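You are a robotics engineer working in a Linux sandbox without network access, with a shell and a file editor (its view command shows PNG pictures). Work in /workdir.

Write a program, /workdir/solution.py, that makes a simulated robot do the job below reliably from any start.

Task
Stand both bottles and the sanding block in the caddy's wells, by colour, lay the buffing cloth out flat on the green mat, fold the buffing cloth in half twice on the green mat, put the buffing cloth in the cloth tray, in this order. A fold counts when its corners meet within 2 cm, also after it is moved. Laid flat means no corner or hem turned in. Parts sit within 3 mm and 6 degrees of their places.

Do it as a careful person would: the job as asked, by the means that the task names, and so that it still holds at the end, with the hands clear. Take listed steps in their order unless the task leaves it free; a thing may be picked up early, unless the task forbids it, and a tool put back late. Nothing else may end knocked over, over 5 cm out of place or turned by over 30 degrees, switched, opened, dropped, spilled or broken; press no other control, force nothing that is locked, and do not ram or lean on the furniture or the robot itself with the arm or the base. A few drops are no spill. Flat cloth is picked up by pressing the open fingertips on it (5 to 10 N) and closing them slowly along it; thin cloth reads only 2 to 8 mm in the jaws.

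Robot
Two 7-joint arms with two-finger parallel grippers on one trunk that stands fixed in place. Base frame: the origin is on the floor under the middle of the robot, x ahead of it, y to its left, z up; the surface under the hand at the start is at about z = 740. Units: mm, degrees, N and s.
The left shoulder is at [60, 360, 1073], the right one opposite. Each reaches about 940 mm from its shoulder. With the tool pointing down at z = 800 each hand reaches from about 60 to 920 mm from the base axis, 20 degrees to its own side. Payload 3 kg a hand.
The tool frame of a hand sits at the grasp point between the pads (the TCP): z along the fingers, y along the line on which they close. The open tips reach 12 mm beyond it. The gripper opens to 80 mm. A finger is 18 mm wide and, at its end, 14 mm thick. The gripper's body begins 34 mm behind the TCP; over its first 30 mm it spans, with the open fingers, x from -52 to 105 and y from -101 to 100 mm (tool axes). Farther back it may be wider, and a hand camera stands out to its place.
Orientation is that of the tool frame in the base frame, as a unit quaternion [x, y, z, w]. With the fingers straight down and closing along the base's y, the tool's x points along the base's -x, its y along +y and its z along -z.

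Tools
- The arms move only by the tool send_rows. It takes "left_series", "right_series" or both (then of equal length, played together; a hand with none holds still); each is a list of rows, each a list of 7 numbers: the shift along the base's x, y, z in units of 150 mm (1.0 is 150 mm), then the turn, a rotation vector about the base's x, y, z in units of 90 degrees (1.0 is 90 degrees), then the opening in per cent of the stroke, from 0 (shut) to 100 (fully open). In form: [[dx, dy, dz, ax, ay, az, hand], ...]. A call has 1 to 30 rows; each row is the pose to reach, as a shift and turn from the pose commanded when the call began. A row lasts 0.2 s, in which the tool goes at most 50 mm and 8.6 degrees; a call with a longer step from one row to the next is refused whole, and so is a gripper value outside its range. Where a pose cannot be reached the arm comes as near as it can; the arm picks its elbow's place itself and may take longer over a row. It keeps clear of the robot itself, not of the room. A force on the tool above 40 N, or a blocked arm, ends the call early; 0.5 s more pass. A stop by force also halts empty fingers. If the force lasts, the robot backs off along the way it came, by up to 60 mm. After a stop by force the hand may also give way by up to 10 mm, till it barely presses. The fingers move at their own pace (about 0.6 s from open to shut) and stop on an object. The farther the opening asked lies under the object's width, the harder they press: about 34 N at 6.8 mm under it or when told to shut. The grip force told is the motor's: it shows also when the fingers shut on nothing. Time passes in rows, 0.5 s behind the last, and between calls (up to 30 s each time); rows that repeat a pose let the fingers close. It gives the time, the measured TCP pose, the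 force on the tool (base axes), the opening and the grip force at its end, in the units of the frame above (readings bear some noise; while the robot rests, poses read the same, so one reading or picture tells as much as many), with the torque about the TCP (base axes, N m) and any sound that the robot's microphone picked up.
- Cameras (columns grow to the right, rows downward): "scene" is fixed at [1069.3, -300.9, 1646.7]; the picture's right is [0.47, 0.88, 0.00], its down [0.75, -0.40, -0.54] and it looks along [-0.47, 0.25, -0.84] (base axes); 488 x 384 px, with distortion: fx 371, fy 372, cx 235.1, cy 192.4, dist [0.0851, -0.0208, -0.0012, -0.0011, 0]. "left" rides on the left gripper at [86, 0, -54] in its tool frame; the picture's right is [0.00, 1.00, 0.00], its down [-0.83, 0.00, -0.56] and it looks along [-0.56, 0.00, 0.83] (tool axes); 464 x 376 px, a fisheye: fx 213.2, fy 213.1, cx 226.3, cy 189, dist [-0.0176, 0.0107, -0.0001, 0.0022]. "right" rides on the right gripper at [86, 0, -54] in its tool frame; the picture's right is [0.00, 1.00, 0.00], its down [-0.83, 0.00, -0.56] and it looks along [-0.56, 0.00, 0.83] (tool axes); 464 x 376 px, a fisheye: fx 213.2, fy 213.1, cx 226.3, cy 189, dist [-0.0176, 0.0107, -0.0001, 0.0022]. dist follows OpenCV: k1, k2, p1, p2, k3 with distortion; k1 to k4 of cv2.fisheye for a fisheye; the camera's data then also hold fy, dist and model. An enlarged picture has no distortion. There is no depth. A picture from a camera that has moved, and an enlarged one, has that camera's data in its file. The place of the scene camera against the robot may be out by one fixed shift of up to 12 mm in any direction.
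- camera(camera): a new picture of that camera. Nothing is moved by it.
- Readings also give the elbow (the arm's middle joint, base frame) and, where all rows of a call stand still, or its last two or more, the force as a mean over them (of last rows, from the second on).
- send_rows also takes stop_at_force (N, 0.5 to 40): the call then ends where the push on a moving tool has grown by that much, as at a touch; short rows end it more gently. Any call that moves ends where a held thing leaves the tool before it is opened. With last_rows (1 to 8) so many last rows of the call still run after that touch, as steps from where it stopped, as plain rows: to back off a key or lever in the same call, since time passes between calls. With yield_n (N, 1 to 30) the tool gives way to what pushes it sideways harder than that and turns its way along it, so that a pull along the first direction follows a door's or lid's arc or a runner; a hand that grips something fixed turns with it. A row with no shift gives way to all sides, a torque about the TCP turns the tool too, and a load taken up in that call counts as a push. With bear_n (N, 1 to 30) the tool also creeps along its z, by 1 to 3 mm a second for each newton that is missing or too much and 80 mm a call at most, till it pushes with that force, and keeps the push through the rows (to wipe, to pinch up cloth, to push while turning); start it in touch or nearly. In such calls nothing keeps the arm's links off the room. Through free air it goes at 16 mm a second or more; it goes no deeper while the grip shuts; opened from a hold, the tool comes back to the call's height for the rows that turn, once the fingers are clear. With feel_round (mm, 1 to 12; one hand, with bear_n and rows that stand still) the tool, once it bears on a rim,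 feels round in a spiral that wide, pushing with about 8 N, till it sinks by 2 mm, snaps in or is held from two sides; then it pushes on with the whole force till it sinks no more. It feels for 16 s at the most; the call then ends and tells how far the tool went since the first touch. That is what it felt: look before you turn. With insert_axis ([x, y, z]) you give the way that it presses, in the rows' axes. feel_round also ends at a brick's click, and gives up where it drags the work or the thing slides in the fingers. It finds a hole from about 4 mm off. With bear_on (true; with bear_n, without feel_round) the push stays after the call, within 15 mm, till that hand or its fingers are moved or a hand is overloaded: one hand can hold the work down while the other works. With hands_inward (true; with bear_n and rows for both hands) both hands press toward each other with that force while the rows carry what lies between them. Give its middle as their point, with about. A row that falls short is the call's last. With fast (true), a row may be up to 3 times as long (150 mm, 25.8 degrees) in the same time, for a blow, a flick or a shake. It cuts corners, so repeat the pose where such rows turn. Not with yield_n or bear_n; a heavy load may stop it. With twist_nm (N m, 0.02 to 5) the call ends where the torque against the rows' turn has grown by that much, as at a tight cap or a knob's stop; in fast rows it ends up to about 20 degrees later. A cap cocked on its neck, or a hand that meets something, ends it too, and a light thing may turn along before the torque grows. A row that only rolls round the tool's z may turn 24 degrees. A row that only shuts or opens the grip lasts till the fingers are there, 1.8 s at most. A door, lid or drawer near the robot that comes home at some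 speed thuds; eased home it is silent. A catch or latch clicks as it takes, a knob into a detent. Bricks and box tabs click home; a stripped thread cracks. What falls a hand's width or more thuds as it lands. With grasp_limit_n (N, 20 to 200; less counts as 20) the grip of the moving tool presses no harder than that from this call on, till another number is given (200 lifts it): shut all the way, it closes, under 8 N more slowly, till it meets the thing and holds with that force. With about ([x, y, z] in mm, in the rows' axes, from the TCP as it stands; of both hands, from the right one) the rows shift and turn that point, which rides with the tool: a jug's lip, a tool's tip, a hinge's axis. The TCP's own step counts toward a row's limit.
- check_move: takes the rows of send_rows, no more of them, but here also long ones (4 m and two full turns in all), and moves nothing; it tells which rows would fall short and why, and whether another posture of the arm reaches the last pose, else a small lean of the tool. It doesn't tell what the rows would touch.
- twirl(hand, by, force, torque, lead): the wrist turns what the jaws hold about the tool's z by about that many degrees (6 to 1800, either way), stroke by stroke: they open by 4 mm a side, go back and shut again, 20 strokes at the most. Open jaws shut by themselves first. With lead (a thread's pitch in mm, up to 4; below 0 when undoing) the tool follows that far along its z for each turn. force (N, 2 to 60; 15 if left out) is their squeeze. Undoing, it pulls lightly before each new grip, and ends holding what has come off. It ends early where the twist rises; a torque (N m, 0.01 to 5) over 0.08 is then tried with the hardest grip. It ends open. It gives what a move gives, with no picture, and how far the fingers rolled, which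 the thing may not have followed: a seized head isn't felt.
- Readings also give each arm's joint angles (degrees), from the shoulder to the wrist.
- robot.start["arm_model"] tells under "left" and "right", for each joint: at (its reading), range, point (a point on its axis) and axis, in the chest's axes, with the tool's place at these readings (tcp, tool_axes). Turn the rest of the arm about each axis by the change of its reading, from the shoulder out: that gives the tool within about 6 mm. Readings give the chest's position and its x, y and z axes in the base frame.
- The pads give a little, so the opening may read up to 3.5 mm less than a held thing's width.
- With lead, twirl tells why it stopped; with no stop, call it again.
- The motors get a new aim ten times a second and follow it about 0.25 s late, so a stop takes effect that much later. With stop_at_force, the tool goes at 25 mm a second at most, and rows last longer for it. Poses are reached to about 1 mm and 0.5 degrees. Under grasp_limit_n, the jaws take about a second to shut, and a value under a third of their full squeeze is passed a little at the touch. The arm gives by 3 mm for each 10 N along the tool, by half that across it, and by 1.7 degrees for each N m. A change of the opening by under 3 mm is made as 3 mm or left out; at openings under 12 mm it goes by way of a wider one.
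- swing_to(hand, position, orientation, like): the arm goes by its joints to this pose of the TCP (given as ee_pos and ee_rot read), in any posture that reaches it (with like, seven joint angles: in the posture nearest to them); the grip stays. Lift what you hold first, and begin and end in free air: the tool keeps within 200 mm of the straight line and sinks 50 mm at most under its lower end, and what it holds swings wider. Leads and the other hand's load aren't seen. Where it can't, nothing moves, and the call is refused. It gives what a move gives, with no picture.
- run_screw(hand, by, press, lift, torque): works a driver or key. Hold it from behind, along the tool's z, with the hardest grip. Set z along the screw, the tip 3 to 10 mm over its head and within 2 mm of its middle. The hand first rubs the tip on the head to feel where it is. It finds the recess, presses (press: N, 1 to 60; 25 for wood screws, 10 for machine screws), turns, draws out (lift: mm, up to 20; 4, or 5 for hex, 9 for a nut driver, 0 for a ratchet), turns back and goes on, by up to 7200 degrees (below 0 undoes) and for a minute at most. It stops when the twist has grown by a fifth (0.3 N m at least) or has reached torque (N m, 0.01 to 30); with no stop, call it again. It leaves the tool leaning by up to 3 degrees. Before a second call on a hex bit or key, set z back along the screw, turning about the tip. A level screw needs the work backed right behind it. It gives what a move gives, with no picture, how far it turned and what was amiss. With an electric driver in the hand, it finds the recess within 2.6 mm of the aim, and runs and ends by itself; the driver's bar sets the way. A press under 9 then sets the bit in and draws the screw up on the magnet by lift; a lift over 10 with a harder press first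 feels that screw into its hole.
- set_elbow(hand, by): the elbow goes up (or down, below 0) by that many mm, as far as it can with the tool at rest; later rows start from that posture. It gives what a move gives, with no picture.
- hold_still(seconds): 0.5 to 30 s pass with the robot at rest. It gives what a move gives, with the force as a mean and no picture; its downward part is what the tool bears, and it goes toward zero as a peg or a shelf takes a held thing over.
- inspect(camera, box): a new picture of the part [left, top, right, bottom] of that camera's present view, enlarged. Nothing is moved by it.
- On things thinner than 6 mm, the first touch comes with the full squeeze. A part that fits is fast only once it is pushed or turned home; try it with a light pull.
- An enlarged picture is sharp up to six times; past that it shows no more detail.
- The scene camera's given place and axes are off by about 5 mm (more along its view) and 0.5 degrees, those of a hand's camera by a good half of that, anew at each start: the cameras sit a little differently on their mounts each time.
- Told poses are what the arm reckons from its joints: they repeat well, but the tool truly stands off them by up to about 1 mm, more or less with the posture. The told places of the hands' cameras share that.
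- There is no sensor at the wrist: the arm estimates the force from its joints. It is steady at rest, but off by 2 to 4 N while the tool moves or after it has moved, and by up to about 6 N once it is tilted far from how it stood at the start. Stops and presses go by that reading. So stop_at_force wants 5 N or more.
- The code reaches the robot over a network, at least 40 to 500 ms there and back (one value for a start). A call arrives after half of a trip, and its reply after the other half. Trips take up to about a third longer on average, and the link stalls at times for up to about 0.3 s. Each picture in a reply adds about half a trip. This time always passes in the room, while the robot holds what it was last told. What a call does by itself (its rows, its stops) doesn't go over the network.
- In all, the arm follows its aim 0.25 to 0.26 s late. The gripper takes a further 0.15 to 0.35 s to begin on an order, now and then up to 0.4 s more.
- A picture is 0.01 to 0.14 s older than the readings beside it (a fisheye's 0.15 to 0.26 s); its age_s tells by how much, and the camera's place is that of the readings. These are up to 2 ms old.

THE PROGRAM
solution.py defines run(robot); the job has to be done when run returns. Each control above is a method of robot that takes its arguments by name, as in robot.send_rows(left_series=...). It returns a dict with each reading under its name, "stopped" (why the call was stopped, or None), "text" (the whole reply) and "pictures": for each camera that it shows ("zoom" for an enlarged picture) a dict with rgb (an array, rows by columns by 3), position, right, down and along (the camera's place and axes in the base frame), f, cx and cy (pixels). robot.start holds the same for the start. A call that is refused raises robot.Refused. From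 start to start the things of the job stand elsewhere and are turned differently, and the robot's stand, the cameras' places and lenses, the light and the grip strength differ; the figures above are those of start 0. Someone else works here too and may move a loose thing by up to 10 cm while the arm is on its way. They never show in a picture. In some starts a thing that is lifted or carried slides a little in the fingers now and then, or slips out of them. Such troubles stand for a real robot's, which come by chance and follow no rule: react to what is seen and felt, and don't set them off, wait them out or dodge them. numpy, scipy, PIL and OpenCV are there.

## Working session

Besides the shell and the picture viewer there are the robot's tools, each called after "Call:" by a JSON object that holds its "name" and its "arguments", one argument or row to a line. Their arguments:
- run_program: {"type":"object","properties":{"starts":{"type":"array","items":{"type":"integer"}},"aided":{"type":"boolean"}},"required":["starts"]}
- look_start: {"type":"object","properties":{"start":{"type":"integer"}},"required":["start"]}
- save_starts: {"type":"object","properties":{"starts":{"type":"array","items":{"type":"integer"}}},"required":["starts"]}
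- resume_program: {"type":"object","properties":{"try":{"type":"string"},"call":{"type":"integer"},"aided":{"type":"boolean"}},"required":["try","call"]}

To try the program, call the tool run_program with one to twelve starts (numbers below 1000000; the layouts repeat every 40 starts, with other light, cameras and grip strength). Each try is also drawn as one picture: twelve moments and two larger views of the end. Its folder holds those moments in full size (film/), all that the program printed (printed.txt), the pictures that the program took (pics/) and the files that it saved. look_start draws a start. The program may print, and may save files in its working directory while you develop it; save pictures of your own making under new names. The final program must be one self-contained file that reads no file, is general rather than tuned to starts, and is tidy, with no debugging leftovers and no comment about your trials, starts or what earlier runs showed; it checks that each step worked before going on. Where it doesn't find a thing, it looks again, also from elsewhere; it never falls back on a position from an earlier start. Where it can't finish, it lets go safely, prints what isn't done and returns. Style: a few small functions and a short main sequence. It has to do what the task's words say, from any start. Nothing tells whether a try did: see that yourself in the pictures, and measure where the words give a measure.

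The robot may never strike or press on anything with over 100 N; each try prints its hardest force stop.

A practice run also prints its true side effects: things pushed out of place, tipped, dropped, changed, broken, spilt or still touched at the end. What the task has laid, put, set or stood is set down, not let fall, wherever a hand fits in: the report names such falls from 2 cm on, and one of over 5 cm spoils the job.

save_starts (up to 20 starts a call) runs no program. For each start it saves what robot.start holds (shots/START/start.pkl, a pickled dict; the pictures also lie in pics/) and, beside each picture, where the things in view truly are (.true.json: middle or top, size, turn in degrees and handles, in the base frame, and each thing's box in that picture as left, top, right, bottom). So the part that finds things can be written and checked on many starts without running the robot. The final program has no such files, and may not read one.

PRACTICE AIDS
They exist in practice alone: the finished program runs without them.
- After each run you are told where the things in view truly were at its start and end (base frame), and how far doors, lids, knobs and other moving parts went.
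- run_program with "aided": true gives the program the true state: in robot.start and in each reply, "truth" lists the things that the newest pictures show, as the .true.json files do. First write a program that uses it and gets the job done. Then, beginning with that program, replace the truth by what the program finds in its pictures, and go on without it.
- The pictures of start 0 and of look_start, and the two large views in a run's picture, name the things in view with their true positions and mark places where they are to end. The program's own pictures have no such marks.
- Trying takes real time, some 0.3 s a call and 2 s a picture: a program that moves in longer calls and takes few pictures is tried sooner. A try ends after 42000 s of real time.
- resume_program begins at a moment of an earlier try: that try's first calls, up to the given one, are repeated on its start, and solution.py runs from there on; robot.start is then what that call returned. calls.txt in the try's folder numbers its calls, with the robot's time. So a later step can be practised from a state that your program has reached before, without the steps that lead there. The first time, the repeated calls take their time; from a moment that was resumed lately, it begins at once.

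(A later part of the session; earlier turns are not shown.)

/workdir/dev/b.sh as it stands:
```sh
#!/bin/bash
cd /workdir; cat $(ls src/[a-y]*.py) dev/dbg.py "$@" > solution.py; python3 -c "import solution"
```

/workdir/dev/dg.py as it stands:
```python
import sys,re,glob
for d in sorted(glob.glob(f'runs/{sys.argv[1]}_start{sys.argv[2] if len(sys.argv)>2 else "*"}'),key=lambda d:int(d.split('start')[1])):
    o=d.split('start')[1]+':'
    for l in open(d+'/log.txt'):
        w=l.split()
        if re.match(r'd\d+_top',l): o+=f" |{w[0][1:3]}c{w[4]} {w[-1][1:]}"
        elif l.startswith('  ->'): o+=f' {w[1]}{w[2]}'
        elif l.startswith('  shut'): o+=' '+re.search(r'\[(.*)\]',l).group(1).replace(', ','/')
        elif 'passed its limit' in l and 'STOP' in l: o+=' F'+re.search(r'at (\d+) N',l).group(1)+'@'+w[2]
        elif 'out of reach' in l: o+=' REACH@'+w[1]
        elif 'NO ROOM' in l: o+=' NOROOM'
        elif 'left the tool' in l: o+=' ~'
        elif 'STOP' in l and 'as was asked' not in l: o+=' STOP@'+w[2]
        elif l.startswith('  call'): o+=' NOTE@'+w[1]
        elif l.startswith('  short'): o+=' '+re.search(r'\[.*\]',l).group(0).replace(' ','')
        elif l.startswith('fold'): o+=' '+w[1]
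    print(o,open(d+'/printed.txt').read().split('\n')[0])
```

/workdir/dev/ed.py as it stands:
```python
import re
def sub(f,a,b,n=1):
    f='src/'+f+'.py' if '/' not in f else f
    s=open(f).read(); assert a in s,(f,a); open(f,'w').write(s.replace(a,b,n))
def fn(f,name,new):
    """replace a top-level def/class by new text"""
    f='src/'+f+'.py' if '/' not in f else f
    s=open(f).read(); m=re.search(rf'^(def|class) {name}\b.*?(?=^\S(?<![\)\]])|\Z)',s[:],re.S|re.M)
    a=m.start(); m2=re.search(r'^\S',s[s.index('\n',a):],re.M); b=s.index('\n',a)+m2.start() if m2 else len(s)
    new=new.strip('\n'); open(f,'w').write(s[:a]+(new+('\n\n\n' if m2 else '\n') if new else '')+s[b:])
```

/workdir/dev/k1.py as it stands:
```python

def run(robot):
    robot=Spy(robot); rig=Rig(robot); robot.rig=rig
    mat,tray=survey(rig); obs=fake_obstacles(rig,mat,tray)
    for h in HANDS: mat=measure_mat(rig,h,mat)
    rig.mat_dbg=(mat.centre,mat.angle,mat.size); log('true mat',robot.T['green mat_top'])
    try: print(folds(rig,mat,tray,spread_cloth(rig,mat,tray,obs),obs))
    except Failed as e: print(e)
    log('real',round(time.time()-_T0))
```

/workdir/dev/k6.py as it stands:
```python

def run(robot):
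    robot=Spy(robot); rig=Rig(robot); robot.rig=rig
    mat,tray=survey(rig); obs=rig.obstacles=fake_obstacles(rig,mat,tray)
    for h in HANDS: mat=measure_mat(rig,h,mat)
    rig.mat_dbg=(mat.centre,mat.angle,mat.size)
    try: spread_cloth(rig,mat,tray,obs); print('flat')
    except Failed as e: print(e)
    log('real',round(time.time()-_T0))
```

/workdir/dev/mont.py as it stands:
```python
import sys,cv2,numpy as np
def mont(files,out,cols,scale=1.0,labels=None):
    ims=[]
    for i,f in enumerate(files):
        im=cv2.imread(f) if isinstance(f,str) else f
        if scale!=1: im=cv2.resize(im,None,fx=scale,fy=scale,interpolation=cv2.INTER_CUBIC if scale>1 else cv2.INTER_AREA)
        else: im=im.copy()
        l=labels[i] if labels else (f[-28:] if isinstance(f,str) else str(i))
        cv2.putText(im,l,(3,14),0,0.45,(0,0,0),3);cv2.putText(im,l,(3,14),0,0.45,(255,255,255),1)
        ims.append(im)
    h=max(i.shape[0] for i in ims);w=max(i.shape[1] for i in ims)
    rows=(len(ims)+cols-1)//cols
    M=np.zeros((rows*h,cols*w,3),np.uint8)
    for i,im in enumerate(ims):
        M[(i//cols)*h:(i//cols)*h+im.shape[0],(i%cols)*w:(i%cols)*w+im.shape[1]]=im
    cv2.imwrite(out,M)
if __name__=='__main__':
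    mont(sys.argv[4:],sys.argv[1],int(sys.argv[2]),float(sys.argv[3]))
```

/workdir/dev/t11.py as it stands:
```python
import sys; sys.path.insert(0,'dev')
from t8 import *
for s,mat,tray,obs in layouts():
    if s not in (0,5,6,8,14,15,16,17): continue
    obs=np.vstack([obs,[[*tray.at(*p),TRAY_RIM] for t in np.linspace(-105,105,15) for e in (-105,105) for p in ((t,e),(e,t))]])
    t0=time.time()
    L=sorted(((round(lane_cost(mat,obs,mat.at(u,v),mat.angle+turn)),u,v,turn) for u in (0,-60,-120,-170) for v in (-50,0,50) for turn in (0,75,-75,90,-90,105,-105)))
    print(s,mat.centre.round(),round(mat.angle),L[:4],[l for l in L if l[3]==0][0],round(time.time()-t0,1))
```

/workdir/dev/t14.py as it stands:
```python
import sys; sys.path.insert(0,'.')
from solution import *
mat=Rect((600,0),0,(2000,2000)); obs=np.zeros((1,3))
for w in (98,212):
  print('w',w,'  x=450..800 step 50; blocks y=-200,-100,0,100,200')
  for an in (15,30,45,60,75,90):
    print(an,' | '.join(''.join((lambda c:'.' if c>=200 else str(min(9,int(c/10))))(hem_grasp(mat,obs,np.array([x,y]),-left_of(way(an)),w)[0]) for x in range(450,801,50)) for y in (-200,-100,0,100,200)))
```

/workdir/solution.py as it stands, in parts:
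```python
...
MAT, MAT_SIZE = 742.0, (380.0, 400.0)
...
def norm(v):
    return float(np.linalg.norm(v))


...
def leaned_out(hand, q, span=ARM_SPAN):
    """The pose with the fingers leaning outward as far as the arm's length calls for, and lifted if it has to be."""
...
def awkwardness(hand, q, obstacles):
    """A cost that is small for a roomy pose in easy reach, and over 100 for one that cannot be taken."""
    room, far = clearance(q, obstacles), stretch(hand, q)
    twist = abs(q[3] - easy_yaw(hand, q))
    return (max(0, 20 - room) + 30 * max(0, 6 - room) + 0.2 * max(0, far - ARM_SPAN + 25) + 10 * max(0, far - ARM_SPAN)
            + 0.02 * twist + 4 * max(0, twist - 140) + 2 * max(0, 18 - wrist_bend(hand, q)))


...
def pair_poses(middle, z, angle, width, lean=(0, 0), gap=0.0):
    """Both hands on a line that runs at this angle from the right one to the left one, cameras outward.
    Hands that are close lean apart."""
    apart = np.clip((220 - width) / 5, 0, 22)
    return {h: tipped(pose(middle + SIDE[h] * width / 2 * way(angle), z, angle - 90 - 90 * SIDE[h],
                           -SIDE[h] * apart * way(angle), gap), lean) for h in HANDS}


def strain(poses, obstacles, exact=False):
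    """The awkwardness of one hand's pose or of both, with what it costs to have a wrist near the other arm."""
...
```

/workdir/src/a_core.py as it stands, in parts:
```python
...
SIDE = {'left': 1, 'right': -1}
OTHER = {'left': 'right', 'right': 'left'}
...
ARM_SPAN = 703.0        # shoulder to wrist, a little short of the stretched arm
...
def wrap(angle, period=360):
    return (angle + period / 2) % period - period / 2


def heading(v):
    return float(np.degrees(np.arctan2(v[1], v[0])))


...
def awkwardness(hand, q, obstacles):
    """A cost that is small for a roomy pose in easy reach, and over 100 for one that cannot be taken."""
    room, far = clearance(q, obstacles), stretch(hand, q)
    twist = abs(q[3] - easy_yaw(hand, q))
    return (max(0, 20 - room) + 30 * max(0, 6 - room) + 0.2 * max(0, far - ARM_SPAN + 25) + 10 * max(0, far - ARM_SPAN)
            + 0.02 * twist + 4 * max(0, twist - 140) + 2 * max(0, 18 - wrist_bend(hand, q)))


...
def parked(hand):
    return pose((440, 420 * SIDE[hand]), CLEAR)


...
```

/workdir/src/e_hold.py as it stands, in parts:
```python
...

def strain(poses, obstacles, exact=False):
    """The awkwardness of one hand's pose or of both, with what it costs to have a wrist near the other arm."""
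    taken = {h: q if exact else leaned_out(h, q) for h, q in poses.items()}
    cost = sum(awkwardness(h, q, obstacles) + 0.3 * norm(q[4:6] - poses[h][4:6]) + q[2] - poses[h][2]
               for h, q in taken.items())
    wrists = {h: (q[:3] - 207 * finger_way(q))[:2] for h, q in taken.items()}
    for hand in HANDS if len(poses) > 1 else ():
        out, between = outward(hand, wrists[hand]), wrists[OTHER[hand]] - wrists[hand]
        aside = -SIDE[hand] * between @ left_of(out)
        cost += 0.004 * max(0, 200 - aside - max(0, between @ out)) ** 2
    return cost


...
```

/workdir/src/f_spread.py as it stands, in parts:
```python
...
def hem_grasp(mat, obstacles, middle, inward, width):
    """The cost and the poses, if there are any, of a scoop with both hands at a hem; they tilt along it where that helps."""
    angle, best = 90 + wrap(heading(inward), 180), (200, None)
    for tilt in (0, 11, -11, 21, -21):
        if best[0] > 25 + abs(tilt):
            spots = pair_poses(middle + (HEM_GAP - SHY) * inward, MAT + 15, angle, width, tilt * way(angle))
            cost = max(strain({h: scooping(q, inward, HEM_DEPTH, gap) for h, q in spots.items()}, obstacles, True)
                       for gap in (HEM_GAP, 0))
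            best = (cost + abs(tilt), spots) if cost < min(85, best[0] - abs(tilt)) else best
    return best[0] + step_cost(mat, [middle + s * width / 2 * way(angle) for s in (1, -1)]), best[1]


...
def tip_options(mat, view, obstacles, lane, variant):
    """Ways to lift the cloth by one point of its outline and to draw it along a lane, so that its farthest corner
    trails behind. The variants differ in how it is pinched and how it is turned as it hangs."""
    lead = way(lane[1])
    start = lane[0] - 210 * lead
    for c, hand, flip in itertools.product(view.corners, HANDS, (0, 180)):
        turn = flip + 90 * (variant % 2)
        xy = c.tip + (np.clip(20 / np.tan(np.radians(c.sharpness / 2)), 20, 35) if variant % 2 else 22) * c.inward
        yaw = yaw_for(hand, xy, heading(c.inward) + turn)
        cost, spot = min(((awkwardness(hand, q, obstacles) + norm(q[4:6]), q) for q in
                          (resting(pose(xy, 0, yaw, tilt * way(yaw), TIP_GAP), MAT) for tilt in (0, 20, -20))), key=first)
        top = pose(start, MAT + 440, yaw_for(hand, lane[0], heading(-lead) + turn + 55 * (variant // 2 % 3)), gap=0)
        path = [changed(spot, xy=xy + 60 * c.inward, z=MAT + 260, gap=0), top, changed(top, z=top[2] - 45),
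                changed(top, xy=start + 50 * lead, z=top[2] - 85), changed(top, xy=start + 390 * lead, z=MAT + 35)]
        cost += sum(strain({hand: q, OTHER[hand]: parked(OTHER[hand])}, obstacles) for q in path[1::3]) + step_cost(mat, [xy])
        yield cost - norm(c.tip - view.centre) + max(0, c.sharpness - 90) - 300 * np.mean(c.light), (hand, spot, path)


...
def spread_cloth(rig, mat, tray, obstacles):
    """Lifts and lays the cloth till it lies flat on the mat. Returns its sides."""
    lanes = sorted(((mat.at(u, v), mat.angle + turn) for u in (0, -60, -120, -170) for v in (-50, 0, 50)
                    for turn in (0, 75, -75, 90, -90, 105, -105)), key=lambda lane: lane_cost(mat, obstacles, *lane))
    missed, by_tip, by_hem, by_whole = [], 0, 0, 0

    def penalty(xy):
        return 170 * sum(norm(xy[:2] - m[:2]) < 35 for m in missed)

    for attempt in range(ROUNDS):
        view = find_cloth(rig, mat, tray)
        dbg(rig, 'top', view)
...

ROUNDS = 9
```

```bash
cd /workdir && python3 - <<'E'
import pickle
o=pickle.load(open('runs/082_start0/sweep.pkl','rb'))
last=None
for w,z,x,y,g,a,why,r,t in o:
    if (w,z,x)!=last: print(); print(w,z,x,end=': '); last=(w,z,x)
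    print(f"y{y} {a:.0f} {(why or '-')[-5:]} j3:{r['left_joint angles'][2]:.0f},{r['right_joint angles'][2]:.0f}",end=' | ')
E
```

```text
98 50 520: y0 -30 - j3:46,-58 | y130 -30 - j3:4,-54 | y130 207  arm) j3:-54,23 | y260 -30 - j3:-4,-43 | y260 193  arm) j3:3,74 | 
98 50 620: y0 -17 r arm j3:24,-48 | y130 -30 - j3:21,-49 | y130 184  arm) j3:-30,68 | y260 -30 - j3:19,-33 | y260 143  arm) j3:30,34 | 
98 50 720: y0 10  arm) j3:71,-23 | y130 6  arm) j3:52,-24 | y130 167 r arm j3:-9,32 | y260 -30 - j3:10,-50 | y260 139 tched j3:22,50 | 
98 320 520: y0 -18  arm) j3:64,23 | y130 -22  arm) j3:-88,-4 | y130 200  arm) j3:57,68 | y260 -14  arm) j3:-80,-3 | y260 192  arm) j3:40,84 | 
98 320 620: y0 -7  arm) j3:75,7 | y130 -4  arm) j3:68,-5 | y130 183  arm) j3:18,97 | y260 5  arm) j3:68,-5 | y260 173  arm) j3:12,35 | 
98 320 720: y0 10  arm) j3:86,-6 | y130 11  arm) j3:76,-7 | y130 166 r arm j3:-3,28 | y260 -2  arm) j3:76,-11 | y260 165 r arm j3:-4,35 | 
212 50 520: y0 -22 r arm j3:64,-17 | y130 -14  arm) j3:68,-9 | y130 198 r arm j3:-20,80 | y260 -30 - j3:10,-2 | y260 188  arm) j3:-32,53 | 
212 50 620: y0 -3 r arm j3:60,-8 | y130 -1  arm) j3:62,-2 | y130 176  arm) j3:-12,60 | y260 3 r arm j3:67,4 | y260 172 r arm j3:-18,21 | 
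212 50 720: y0 16  arm) j3:66,-2 | y130 16  arm) j3:67,2 | y130 165  arm) j3:-9,38 | y260 -30 - j3:58,-3 | y260 131 tched j3:-5,10 | 
212 320 520: y0 -17 lder) j3:-91,10 | y130 -12 r arm j3:-87,-1 | y130 179 r arm j3:39,80 | y260 -5 r arm j3:-76,17 | y260 185  arm) j3:35,68 | 
212 320 620: y0 2 r arm j3:77,17 | y130 6  arm) j3:78,14 | y130 174  arm) j3:15,77 | y260 15  arm) j3:78,14 | y260 167 r arm j3:6,30 | 
212 320 720: y0 19  arm) j3:70,8 | y130 22  arm) j3:80,10 | y130 158  arm) j3:5,72 | y260 6  arm) j3:75,10 | y260 153 tched j3:-0,6 | 
```

```bash
cd /workdir && python3 - <<'E'
import pickle
from solution import *
o=pickle.load(open('runs/082_start0/sweep.pkl','rb')); obs=np.zeros((1,3))
def arm(P):
    T={h:leaned_out(h,q) for h,q in P.items()}
    return strain(P,obs)-sum(awkwardness(h,q,obs)+0.3*norm(q[4:6]-P[h][4:6])+q[2]-P[h][2] for h,q in T.items())
for back in (0,10,20):
    print(back,[round(arm(pair_poses(np.array([x,y]),MAT+z,a+back*np.sign(90-a),w))) for w,z,x,y,g,a,why,r,t in o if why and 'arm' in why])
print([round(t) for *_,t in o][:30]); print(min(min(r['left_elbow'][2],r['right_elbow'][2]) for *_,r,t in o))
E
```

```text
0 [478, 30, 397, 49, 0, 20, 119, 1, 529, 783, 304, 775, 22, 207, 316, 35, 290, 0, 17, 61, 1, 192, 0, 539, 548, 297, 24, 176, 260, 27, 319, 0, 17, 60, 4, 509, 76, 511, 15, 125, 169, 20, 160, 1, 11, 28, 2, 110]
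10 [304, 2, 233, 7, 0, 3, 41, 0, 335, 565, 168, 553, 1, 95, 164, 4, 147, 0, 3, 15, 0, 108, 0, 367, 375, 163, 4, 79, 139, 4, 184, 0, 4, 18, 1, 341, 19, 341, 2, 48, 76, 3, 72, 0, 3, 7, 0, 53]
20 [156, 0, 104, 0, 0, 0, 7, 0, 178, 367, 73, 355, 0, 28, 62, 0, 54, 0, 0, 2, 0, 44, 0, 220, 228, 68, 0, 23, 57, 0, 88, 0, 1, 5, 0, 201, 0, 202, 0, 9, 22, 0, 23, 0, 0, 2, 0, 18]
[6, 6, 8, 6, 15, 6, 6, 11, 7, 7, 11, 7, 10, 19, 12, 7, 8, 10, 8, 14, 8, 7, 12, 7, 11, 12, 10, 11, 15, 17]
981.1
```

```bash
cd /workdir && python3 - <<'E'
import sys; sys.path.insert(0,'dev')
from ed import *
fn('e_hold','strain','''def strain(poses, obstacles, exact=False):
    """The awkwardness of one hand's pose or of both, with what it costs to have one hand behind the other."""
    taken = {h: q if exact else leaned_out(h, q) for h, q in poses.items()}
    cost = sum(awkwardness(h, q, obstacles) + 0.3 * norm(q[4:6] - poses[h][4:6]) + q[2] - poses[h][2]
               for h, q in taken.items())
    if len(poses) > 1:
        left, right = poses['left'], poses['right']
        cost += 0.12 * max(0, abs(wrap(heading(left - right) - 90)) - 55 + 0.085 * (left[0] + right[0] - 1200)) ** 2
    return cost
''')
sub('a_core',"10 * max(0, far - ARM_SPAN)","20 * max(0, far - ARM_SPAN)")
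sub('f_spread',"min(85, best[0]","min(130, best[0]")
sub('f_spread',"strain({hand: q, OTHER[hand]: parked(OTHER[hand])}, obstacles)","strain({hand: q}, obstacles) + max(0, -SIDE[hand] * q[1] - 100)")
sub('f_spread',"for turn in (0, 75, -75, 90, -90, 105, -105))","for turn in range(-90, 91, 30))")
E
dev/b.sh dev/q.py dev/k6.py; sed -i 's/for turn in (0,75,-75,90,-90,105,-105)/for turn in range(-90,91,30)/' dev/t11.py; python3 dev/t14.py; python3 dev/t11.py
```

```text
w 98   x=450..800 step 50; blocks y=-200,-100,0,100,200
15 ........ | 999..... | 9999.... | 7789.... | 4458....
30 .9...... | 9999.... | 99889... | 87668... | 654469..
45 999..... | 9998.... | 99876... | 876645.. | 655433..
60 9987.... | 99865... | 987654.. | 976542.. | 654322..
75 9765.... | 986542.. | 996532.. | 9854322. | 864222..
90 96432... | 986322.. | 9964222. | 986322.. | 96432...
w 212   x=450..800 step 50; blocks y=-200,-100,0,100,200
15 28...... | 1339.... | 2125.... | 00259... | 00259...
30 219..... | 1322.... | 21103... | 100038.. | 000137..
45 212..... | 12219... | 211004.. | 1000019. | 1000016.
60 3321.... | 12100... | 210000.. | 2000001. | 1000001.
75 32101... | 321000.. | 2100007. | 2000000. | 2100003.
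90 210004.. | 2100001. | 3100000. | 2100001. | 210004..
0 [609. -15.] 0 [(87, 0, 0, -60), (88, 0, 0, 30), (91, 0, 0, -30), (94, 0, 50, -30)] (143, -60, 0, 0) 1.7
5 [686.  50.] -4 [(105, -120, 50, -30), (110, -120, 0, -30), (112, -170, 0, -60), (120, 0, 0, 30)] (141, -170, -50, 0) 1.7
6 [ 748. -235.] -14 [(83, -170, 0, -60), (132, 0, 50, 30), (139, -170, 0, 60), (151, -120, -50, -30)] (154, -170, -50, 0) 2.0
8 [728. 127.] 10 [(127, -120, -50, 30), (127, -120, 0, 30), (128, -170, -50, 30), (129, -120, 50, 30)] (161, -170, -50, 0) 1.8
14 [709. 166.] -9 [(99, -120, -50, -30), (102, -170, 0, 60), (103, -170, 0, -30), (110, -170, -50, -30)] (160, -170, 50, 0) 1.8
15 [724.  32.] 8 [(97, -170, 0, 60), (115, -170, 0, -60), (115, -120, -50, 30), (118, -170, -50, 30)] (142, -170, -50, 0) 1.8
16 [739. 107.] 11 [(93, -170, 0, 60), (127, -170, -50, 30), (127, -120, 0, 60), (129, -120, -50, 30)] (159, -170, -50, 0) 1.9
17 [ 688. -132.] -5 [(108, -170, 0, -60), (121, -120, 0, 30), (124, -120, 0, -30), (125, -120, 50, 30)] (140, -170, 50, 0) 1.8
```

```bash
cd /workdir && sed -i 's/obs=fake_obstacles/obs=rig.obstacles=fake_obstacles/' dev/k1.py && sed -i 's/^ROUNDS = 9/ROUNDS = 12/' src/f_spread.py && dev/b.sh dev/q.py dev/k1.py
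```

```text
(no output)
```

Call:
{"name": "run_program", "arguments": {
  "starts": [5,6,7,8,9,17,15,16],
  "aided": true
}}

```text
start 5: the program ran to its end; ended at 412 s after 156 calls; force stops 0; side effects: none; picture: runs/083_start5/film.png
truly, at the start (base frame, mm): polish bottle middle [763.0, -383.0, 790.0], turned -50.0 degrees; sealant bottle middle [537.0, -292.0, 786.0], turned -34.0 degrees; sanding block middle [659.0, -336.0, 763.0], turned -30.0 degrees; buffing cloth middle [646.0, 117.0, 762.0], its own corners [[696.0, 48.0, 743.0], [738.0, 115.0, 757.0], [568.0, 120.0, 743.0], [608.0, 59.0, 754.0]], 24% lying open; green mat top [686.0, 50.0, 742.0], turned 86.0 degrees; cloth tray top [773.0, 383.0, 744.0], turned 80.0 degrees; right lamp cluster middle [518.0, -525.0, 804.0], turned 86.0 degrees; red plug middle [621.0, -462.0, 746.0], turned 86.0 degrees; cloth tray middle [773.0, 383.0, 752.0], turned 80.0 degrees; polishing caddy middle [736.0, -225.0, 754.0], turned 176.0 degrees; red plug middle [617.0, -512.0, 746.0], turned 86.0 degrees
truly, at the end (base frame, mm): polish bottle middle [763.0, -383.0, 790.0], turned -50.0 degrees; sealant bottle middle [537.0, -292.0, 786.0], turned -34.0 degrees; sanding block middle [659.0, -336.0, 763.0], turned -30.0 degrees; buffing cloth middle [647.0, -7.0, 750.0], its own corners [[565.0, -63.0, 743.0], [608.0, -65.0, 745.0], [590.0, -76.0, 764.0], [595.0, -84.0, 748.0]], 27% lying open; green mat top [686.0, 50.0, 742.0], turned 86.0 degrees; cloth tray top [773.0, 383.0, 744.0], turned 80.0 degrees; polishing caddy middle [736.0, -225.0, 754.0], turned 176.0 degrees; right lamp cluster middle [518.0, -525.0, 804.0], turned 86.0 degrees; wiring chart middle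 [339.0, -717.0, 930.0], turned 86.0 degrees; cloth tray middle [773.0, 383.0, 752.0], turned 80.0 degrees
('not stowed', [(41, 41), (43, 43)])

start 6: the program ran to its end; ended at 336 s after 129 calls; force stops 0; side effects: none; picture: runs/083_start6/film.png
truly, at the start (base frame, mm): polish bottle middle [523.0, 111.0, 790.0], turned 143.0 degrees; sealant bottle middle [874.0, 12.0, 786.0], turned 113.0 degrees; sanding block middle [604.0, 213.0, 763.0], turned -174.0 degrees; buffing cloth middle [796.0, -281.0, 759.0], its own corners [[747.0, -244.0, 743.0], [695.0, -300.0, 768.0], [840.0, -295.0, 743.0], [838.0, -186.0, 743.0]], 27% lying open; green mat top [748.0, -235.0, 742.0], turned -104.0 degrees; cloth tray top [692.0, -598.0, 744.0], turned -119.0 degrees; polishing caddy middle [744.0, 44.0, 754.0], turned -14.0 degrees; red test lead middle [787.0, 311.0, 742.0]; red plug middle [897.0, 259.0, 746.0], turned -104.0 degrees
truly, at the end (base frame, mm): polish bottle middle [523.0, 111.0, 790.0], turned 143.0 degrees; sealant bottle middle [874.0, 12.0, 786.0], turned 113.0 degrees; sanding block middle [604.0, 213.0, 763.0], turned -174.0 degrees; buffing cloth middle [698.0, -223.0, 746.0], its own corners [[850.0, -266.0, 758.0], [843.0, -276.0, 743.0], [633.0, -86.0, 749.0], [632.0, -93.0, 755.0]], 48% lying open; green mat top [748.0, -235.0, 742.0], turned -104.0 degrees; cloth tray top [692.0, -598.0, 744.0], turned -119.0 degrees; polishing caddy middle [744.0, 44.0, 754.0], turned -14.0 degrees
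('no square', [(283, 283)])

start 7: the program ran to its end; ended at 311 s after 134 calls; force stops 0; side effects: none; picture: runs/083_start7/film.png
truly, at the start (base frame, mm): polish bottle middle [906.0, -379.0, 790.0], turned 58.0 degrees; sealant bottle middle [674.0, -315.0, 786.0], turned 119.0 degrees; sanding block middle [645.0, -244.0, 763.0], turned -7.0 degrees; buffing cloth middle [686.0, 74.0, 761.0], its own corners [[751.0, 57.0, 743.0], [772.0, 139.0, 759.0], [653.0, 61.0, 759.0], [629.0, -25.0, 752.0]], 23% lying open; green mat top [705.0, 66.0, 742.0], turned 96.0 degrees; cloth tray top [700.0, 440.0, 744.0], turned 76.0 degrees; wiring chart middle [498.0, -750.0, 930.0], turned 96.0 degrees; cloth tray middle [700.0, 440.0, 752.0], turned 76.0 degrees; right lamp cluster middle [640.0, -529.0, 804.0], turned 96.0 degrees; breakout box middle [653.0, -734.0, 786.0], turned 96.0 degrees
truly, at the end (base frame, mm): polish bottle middle [906.0, -379.0, 790.0], turned 58.0 degrees; sealant bottle middle [674.0, -315.0, 786.0], turned 119.0 degrees; sanding block middle [645.0, -244.0, 763.0], turned -7.0 degrees; buffing cloth middle [640.0, 38.0, 754.0], its own corners [[560.0, 40.0, 748.0], [713.0, 119.0, 771.0], [592.0, -49.0, 745.0], [574.0, -52.0, 753.0]], 29% lying open; green mat top [705.0, 66.0, 742.0], turned 96.0 degrees; cloth tray top [700.0, 440.0, 744.0], turned 76.0 degrees; polishing caddy middle [802.0, -195.0, 754.0], turned -174.0 degrees; wiring chart middle [498.0, -750.0, 930.0], turned 96.0 degrees; right lamp cluster middle [640.0, -529.0, 804.0], turned 96.0 degrees
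('no square', [(220, 221)])

start 8: the program ran to its end; ended at 378 s after 147 calls; force stops 0; side effects: none; picture: runs/083_start8/film.png
truly, at the start (base frame, mm): polish bottle middle [382.0, 305.0, 790.0], turned 10.0 degrees; sealant bottle middle [747.0, 486.0, 786.0], turned 31.0 degrees; sanding block middle [571.0, 453.0, 763.0], turned -23.0 degrees; buffing cloth middle [795.0, 211.0, 761.0], its own corners [[737.0, 230.0, 743.0], [708.0, 159.0, 754.0], [852.0, 227.0, 746.0], [837.0, 322.0, 754.0]], 24% lying open; green mat top [728.0, 127.0, 742.0], turned -80.0 degrees; cloth tray top [667.0, -244.0, 744.0], turned -74.0 degrees; polishing caddy middle [614.0, 381.0, 754.0], turned 10.0 degrees; red test lead middle [548.0, 644.0, 742.0]; red plug middle [670.0, 639.0, 746.0], turned -80.0 degrees
truly, at the end (base frame, mm): polish bottle middle [382.0, 305.0, 790.0], turned 10.0 degrees; sealant bottle middle [747.0, 486.0, 786.0], turned 31.0 degrees; sanding block middle [571.0, 453.0, 763.0], turned -23.0 degrees; buffing cloth middle [657.0, 42.0, 752.0], its own corners [[544.0, 30.0, 768.0], [600.0, 150.0, 745.0], [617.0, 153.0, 744.0], [745.0, 24.0, 769.0]], 36% lying open; green mat top [728.0, 127.0, 742.0], turned -80.0 degrees; cloth tray top [667.0, -244.0, 744.0], turned -74.0 degrees; polishing caddy middle [614.0, 381.0, 754.0], turned 10.0 degrees
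('no square', [(201, 201)])

start 9: the program ran to its end; ended at 466 s after 168 calls; force stops 0; side effects: none; picture: runs/083_start9/film.png
truly, at the start (base frame, mm): polish bottle middle [442.0, 392.0, 790.0], turned 20.0 degrees; sealant bottle middle [742.0, 475.0, 786.0], turned -79.0 degrees; sanding block middle [531.0, 466.0, 763.0], turned 99.0 degrees; buffing cloth middle [697.0, 166.0, 764.0], its own corners [[642.0, 178.0, 743.0], [634.0, 95.0, 753.0], [737.0, 210.0, 743.0], [690.0, 285.0, 751.0]], 21% lying open; green mat top [695.0, 104.0, 742.0], turned -82.0 degrees; cloth tray top [690.0, -249.0, 744.0], turned -79.0 degrees; blue test lead middle [515.0, 725.0, 742.0]; red test lead middle [529.0, 626.0, 742.0]; cloth tray middle [690.0, -249.0, 752.0], turned -79.0 degrees; blue plug middle [629.0, 766.0, 746.0], turned -82.0 degrees; green plug middle [622.0, 816.0, 746.0], turned -82.0 degrees; blue plug middle [636.0, 717.0, 746.0], turned -82.0 degrees
truly, at the end (base frame, mm): polish bottle middle [442.0, 392.0, 790.0], turned 20.0 degrees; sealant bottle middle [742.0, 475.0, 786.0], turned -79.0 degrees; sanding block middle [531.0, 466.0, 763.0], turned 99.0 degrees; buffing cloth middle [601.0, 108.0, 755.0], its own corners [[584.0, 95.0, 743.0], [449.0, 9.0, 745.0], [573.0, 81.0, 768.0], [721.0, 219.0, 749.0]], 45% lying open; green mat top [695.0, 104.0, 742.0], turned -82.0 degrees; cloth tray top [690.0, -249.0, 744.0], turned -79.0 degrees; polishing caddy middle [587.0, 362.0, 754.0], turned 8.0 degrees; red plug middle [650.0, 618.0, 746.0], turned -82.0 degrees
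the cloth does not lie flat

start 17: the program ran to its end; ended at 338 s after 136 calls; force stops 0; side effects: none; picture: runs/083_start17/film.png
truly, at the start (base frame, mm): polish bottle middle [415.0, 230.0, 790.0], turned 165.0 degrees; sealant bottle middle [756.0, 223.0, 786.0], turned -2.0 degrees; sanding block middle [703.0, 303.0, 763.0], turned -20.0 degrees; buffing cloth middle [708.0, -158.0, 763.0], its own corners [[641.0, -127.0, 743.0], [624.0, -213.0, 756.0], [750.0, -129.0, 743.0], [723.0, -56.0, 744.0]], 23% lying open; green mat top [688.0, -132.0, 742.0], turned -95.0 degrees; cloth tray top [635.0, -473.0, 744.0], turned -107.0 degrees; cloth tray middle [635.0, -473.0, 752.0], turned -107.0 degrees; polishing caddy middle [640.0, 143.0, 754.0], turned -5.0 degrees; red test lead middle [641.0, 414.0, 742.0]; red plug middle [757.0, 379.0, 746.0], turned -95.0 degrees; red plug middle [761.0, 429.0, 746.0], turned -95.0 degrees; blue test lead middle [648.0, 513.0, 742.0]; right lamp cluster middle [860.0, 441.0, 804.0], turned -95.0 degrees
truly, at the end (base frame, mm): polish bottle middle [415.0, 230.0, 790.0], turned 165.0 degrees; sealant bottle middle [756.0, 223.0, 786.0], turned -2.0 degrees; sanding block middle [703.0, 303.0, 763.0], turned -20.0 degrees; buffing cloth middle [690.0, -113.0, 744.0], its own corners [[651.0, 47.0, 743.0], [826.0, -182.0, 751.0], [834.0, -193.0, 748.0], [656.0, 41.0, 751.0]], 52% lying open; green mat top [688.0, -132.0, 742.0], turned -95.0 degrees; cloth tray top [635.0, -473.0, 744.0], turned -107.0 degrees; polishing caddy middle [640.0, 143.0, 754.0], turned -5.0 degrees
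('no square', [(302, 302)])

start 15: the program ran to its end; ended at 668 s after 240 calls; force stops 0; side effects: none; picture: runs/083_start15/film.png
truly, at the start (base frame, mm): polish bottle middle [963.0, -307.0, 790.0], turned 12.0 degrees; sealant bottle middle [617.0, -353.0, 786.0], turned -155.0 degrees; sanding block middle [695.0, -257.0, 763.0], turned -53.0 degrees; buffing cloth middle [751.0, 13.0, 763.0], its own corners [[817.0, -12.0, 743.0], [830.0, 68.0, 770.0], [699.0, -29.0, 749.0], [746.0, -82.0, 745.0]], 22% lying open; green mat top [724.0, 32.0, 742.0], turned 98.0 degrees; cloth tray top [680.0, 388.0, 744.0], turned 114.0 degrees; cloth tray middle [680.0, 388.0, 752.0], turned 114.0 degrees; right lamp cluster middle [679.0, -565.0, 804.0], turned 98.0 degrees; red plug middle [767.0, -482.0, 746.0], turned 98.0 degrees; polishing caddy middle [830.0, -226.0, 754.0], turned -172.0 degrees; red plug middle [773.0, -532.0, 746.0], turned 98.0 degrees
truly, at the end (base frame, mm): polish bottle middle [963.0, -307.0, 790.0], turned 12.0 degrees; sealant bottle middle [617.0, -353.0, 786.0], turned -155.0 degrees; sanding block middle [695.0, -257.0, 763.0], turned -53.0 degrees; buffing cloth middle [665.0, -35.0, 750.0], its own corners [[725.0, -4.0, 744.0], [574.0, -140.0, 761.0], [588.0, 85.0, 746.0], [616.0, 79.0, 747.0]], 40% lying open; green mat top [724.0, 32.0, 742.0], turned 98.0 degrees; cloth tray top [680.0, 388.0, 744.0], turned 114.0 degrees; polishing caddy middle [830.0, -226.0, 754.0], turned -172.0 degrees
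('no square', [(225, 226)])

start 16: the program ran to its end; ended at 564 s after 186 calls; force stops 1, the hardest at 40 N; side effects: none; picture: runs/083_start16/film.png
truly, at the start (base frame, mm): polish bottle middle [577.0, 442.0, 790.0], turned 43.0 degrees; sealant bottle middle [776.0, 553.0, 786.0], turned -138.0 degrees; sanding block middle [706.0, 540.0, 763.0], turned -161.0 degrees; buffing cloth middle [726.0, 51.0, 761.0], its own corners [[687.0, 90.0, 743.0], [637.0, 21.0, 757.0], [748.0, 90.0, 748.0], [761.0, 142.0, 745.0]], 20% lying open; green mat top [739.0, 107.0, 742.0], turned -79.0 degrees; cloth tray top [715.0, -262.0, 744.0], turned -65.0 degrees; blue test lead middle [530.0, 719.0, 742.0]; red test lead middle [549.0, 621.0, 742.0]
truly, at the end (base frame, mm): polish bottle middle [577.0, 442.0, 790.0], turned 43.0 degrees; sealant bottle middle [776.0, 553.0, 786.0], turned -138.0 degrees; sanding block middle [706.0, 540.0, 763.0], turned -161.0 degrees; buffing cloth middle [683.0, 2.0, 763.0], its own corners [[693.0, 29.0, 746.0], [618.0, 3.0, 745.0], [633.0, 45.0, 754.0], [597.0, 18.0, 753.0]], 19% lying open; green mat top [739.0, 107.0, 742.0], turned -79.0 degrees; cloth tray top [715.0, -262.0, 744.0], turned -65.0 degrees; cloth tray middle [715.0, -262.0, 752.0], turned -65.0 degrees; polishing caddy middle [620.0, 359.0, 754.0], turned 11.0 degrees
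the cloth does not lie flat
```

```bash
cd /workdir; python3 dev/dg.py 083
```

```text
5: |01c24 .24 tip. 4.6 |02c36 .35 tip. 4.3 |03c48 .58 slant262w167 3.0/4.3 |04c65 .81 SQUARE19w200 2.7/3.0 |05c82 .98 once 11.3/3.0 |06c100 .52 [(-1,9),(-20,9)][0,0,10,0] |07c116 .5 [(0,0),(-5,3)][3,0,14,5] again 4.1/3.0 |11c143 .27 3.5 |13c156 .27 ('not stowed', [(41, 41), (43, 43)])
6: |01c21 .27 tip. 2.4 |02c33 .46 slant244w108 ~ 2.9/2.4 |03c54 .59 SQUARE92w188 2.4/2.4 |04c74 .94 once 2.6/2.9 |05c91 .51 [(13,11),(13,8)][7,0,7,2] |06c106 .51 [(1,11),(1,8)][9,0,7,6] again 1.7/2.6 |08c129 .48 ('no square', [(283, 283)])
7: |01c24 .23 tip. 6.8 |02c38 .46 slant203w162 2.8/2.8 |03c57 .79 SQUARE26w194 2.8/3.1 |04c73 .97 once ~ 2.8/2.8 |05c92 .53 [(-34,-11),(-3,-10)][3,0,0,0] |06c107 .49 [(-5,-1),(0,2)][1,0,0,2] again 4.3/2.5 |10c134 .29 ('no square', [(220, 221)])
8: |01c23 .24 tip. 2.0 |02c35 .59 slant297w112 2.2/2.3 |03c53 .62 slant282w157 2.3/1.8 |04c69 .76 SQUARE71w198 2.3/2.3 |05c88 .93 once ~ 2.3/11.1 |06c105 .52 [(15,-6),(13,-15)][4,2,1,0] |07c120 .5 [(-2,-9),(0,-12)][2,2,0,0] again 2.1/3.4 |11c147 .36 ('no square', [(201, 201)])
9: |01c24 .21 tip. 3.1 |02c36 .46 tip. 2.5 |03c48 .43 tip. 2.3 |04c60 .42 tip. 3.6 NOROOM |05c73 .21 tip. 3.6 |06c85 .28 tip. 2.5 |07c97 .29 tip. 2.2 |08c109 .34 tip. 2.9 |09c121 .34 tip. 3.6 |10c133 .29 tip. 1.8 NOROOM |11c146 .18 tip. 3.5 |12c158 .37 tip. ~ 3.2 the cloth does not lie flat
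15: |01c23 .22 tip. 4.4 |02c37 .34 tip. ~ 4.0 |03c51 .41 tip. 2.8 |04c66 .44 slant189w263 2.4/2.8 |05c87 .46 tip. 2.0 |06c100 .45 tip. 2.4 |07c114 .43 tip. 2.0 |08c126 .4 tip. 4.4 |09c143 .42 slant330w83 2.4/3.2 |10c163 .59 SQUARE82w190 2.4/2.8 |11c180 .91 once 2.4/2.8 |12c197 .53 [(33,19),(6,37)][6,14,7,5] |13c214 .5 [(0,5),(-3,23)][3,10,14,2] again ~ 3.2/3.2 |17c240 .4 ('no square', [(225, 226)])
16: |01c24 .2 tip. 4.6 |02c37 .41 tip. ~ 3.5 |03c49 .36 tip. 4.3 |04c63 .35 tip. 2.7 NOROOM |05c77 .18 tip. 10.8 |06c90 .44 slant160w223 7.0/3.2 |07c106 .78 SQUARE86w191 3.2/2.7 |08c124 .95 tip. ~ 9.7 |09c136 .33 tip. F40@141 2.7 |10c148 .41 tip. 2.7 |11c162 .46 tip. 3.2 |12c175 .29 tip. ~ 9.7 NOROOM the cloth does not lie flat
17: |01c21 .23 tip. ~ 5.0 |02c33 .4 tip. 3.5 |03c46 .46 slant244w168 ~ 1.6/8.6 |04c63 .83 SQUARE143w198 2.2/2.9 |05c80 .97 once 2.9/2.9 |06c97 .53 [(19,24),(0,18)][2,12,0,9] |07c112 .52 [(7,18),(-2,10)][0,8,0,9] |08c128 .52 [(1,14),(0,8)][0,8,5,8] again NOROOM |09c136 .52 ('no square', [(302, 302)])
```

```bash
cd /workdir && cat dev/vz.py | head -30; for s in 5 6 7 8 15 17; do echo "== $s"; sed -n '/fold again/,$p' runs/083_start$s/log.txt | grep -v "settle\|quad\|as was asked\|_top\|real" | cut -c1-150; done; COLS=8 python3 dev/vz.py runs/083_start5/d{07,08,09,10,11}_* runs/083_start6/d{06,07,08}_* runs/083_start7/d{06,07,08,09,10}_* runs/083_start17/d0{5,6,8}_* runs/083_start8/d{07,08,09,10,11}_* runs/083_start15/d1{1,3,7}_*
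```

```text
import sys,pickle,glob,os;sys.path.insert(0,'dev')
from mont import mont
for _f in 'a_core b_see d_clothsee'.split(): exec(open(f'src/{_f}.py').read())
ims=[];L=[];H=int(os.environ.get('HALF',185));N=int(os.environ.get('N',480))
for f in sys.argv[1:]:
    if f.endswith('png'):
        im=cv2.imread(f); ims.append(cv2.resize(im,None,fx=N/max(im.shape),fy=N/max(im.shape))); L.append(f[14:-4]); continue
    cam,t,c,m=pickle.load(open(f,'rb'))[:4]
    v=ClothView(Plan(cam,c,260,744),Rect(*m)); p=Plan(cam,v.centre,H,744,2*H/N)
    g=p.rgb[:,:,1].astype(float); mk=cloth_mask(p,Rect(*m)); med=np.median(g[mk]); im=p.rgb[:,:,::-1].copy()
    e=np.clip((cv2.GaussianBlur(g,(0,0),1)/med-1)*330+150,0,255).astype(np.uint8); im[mk]=e[mk][:,None]
    for k in (t['own_corners'] if t else []):
        k=np.array(k); kk=cam['position']+(k-cam['position'])*(744-cam['position'][2])/(k[2]-cam['position'][2])
        o=tuple(((kk[:2]-p.origin)/p.grain).astype(int).tolist()); cv2.circle(im,o,3,(255,0,255),1); cv2.putText(im,f'{k[2]-743:.0f}',(o[0]+6,o[1]+4),0,0.4,(0,0,255),1)
    ims.append(im); L.append(f[5:8]+f[14:-4])
mont(ims,'dev/m1.png',int(os.environ.get('COLS',4)),1,L)
== 5
fold again [-90. -40.] 90 6
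  pressed [(0.2, 7.3, 0.21), (0.0, 8.7, -0.18)]
  shut [4.1, 3.0] call 128
d08_near call 130 [2.4, 2.7] [[801, 147, 746], [671, -61, 786], [670, -60, 796], [805, 141, 747]]
d09_near call 134 [2.4, 2.7] [[577, -60, 743], [708, -53, 810], [708, -52, 820], [598, -83, 753]]
  corner [577.3 -81.9] -15.8 25.8
d10_near call 136 [2.4, 2.7] [[574, -63, 743], [632, -77, 777], [632, -75, 786], [597, -85, 751]]
  corner [573.8 -78.4] -19.3 22.3
  pressed [(0.2, 8.6, 0.28)]
  shut [3.5] call 149
d12_near call 151 [3.0, 79.9] [[567, -65, 743], [630, -45, 793], [625, -38, 819], [595, -85, 747]]
== 6
fold again [-110.  -40.] 110 24
  pressed [(0.2, 6.8, -0.15), (-1.1, 8.1, 0.16)]
  shut [1.7, 2.6] call 118
d07_near call 120 [1.7, 2.6] [[850, -266, 758], [843, -276, 743], [630, -88, 747], [664, -121, 801]]
== 7
fold again [-130.  -40.] 90 7
  pressed [(0.1, 5.9, -0.14), (-0.7, 6.4, -0.59)]
  shut [4.3, 2.5] call 120
d07_near call 122 [1.9, 2.5] [[826, 131, 745], [632, -91, 752], [676, -66, 782], [824, 125, 746]]
d08_near call 125 [1.9, 2.2] [[559, 39, 744], [755, 95, 743], [694, -54, 806], [575, -52, 755]]
  corner [558.4 -50.9] -21.4 -9.9
d09_near call 127 [1.9, 2.2] [[559, 39, 744], [713, 114, 781], [614, -54, 772], [574, -52, 755]]
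  corner [566.1 -49.5] -13.7 -11.3
== 8
fold again [-130.  -40.] 90 10
  pressed [(0.7, 8.2, 0.19), (-0.3, 7.5, -0.24)]
  shut [2.1, 3.4] call 133
d08_near call 135 [2.1, 3.0] [[815, 24, 745], [812, 33, 744], [680, 230, 780], [648, 256, 743]]
d09_near call 138 [2.1, 2.0] [[563, 27, 776], [600, 150, 745], [721, 132, 804], [786, 2, 743]]
  corner [598.7 151.7] -7.4 14.6
d10_near call 140 [2.1, 2.0] [[563, 19, 778], [600, 150, 745], [653, 149, 770], [748, 18, 785]]
  corner [598.7 151.7] -7.4 14.6
== 15
fold again [-130.   -0.] 90 7
  pressed [(0.1, 8.3, 0.32), (-0.8, 5.6, -0.1)]
  STOP call 225 stopped in row 6 (left hand): the held thing left the tool; the commanded pose is now the measured one
  shut [3.2, 3.2] call 226
d14_near call 228 [3.2, 2.4] [[639, 190, 773], [820, -25, 755], [822, -27, 757], [677, 164, 781]]
d15_near call 231 [3.2, 2.4] [[746, -8, 746], [574, -139, 761], [589, 85, 750], [711, 75, 804]]
  corner [583.6  84.7] -12.3 1.3
d16_near call 233 [3.2, 2.4] [[735, -6, 749], [574, -139, 762], [589, 85, 750], [638, 84, 770]]
  corner [585.7  84. ] -10.2 0.6
== 17
fold again [-90.   0.] 90 11
  NO ROOM left [648.0, 29.0, 765.0, -142.0, -14.0, -15.0, 36.0]
```

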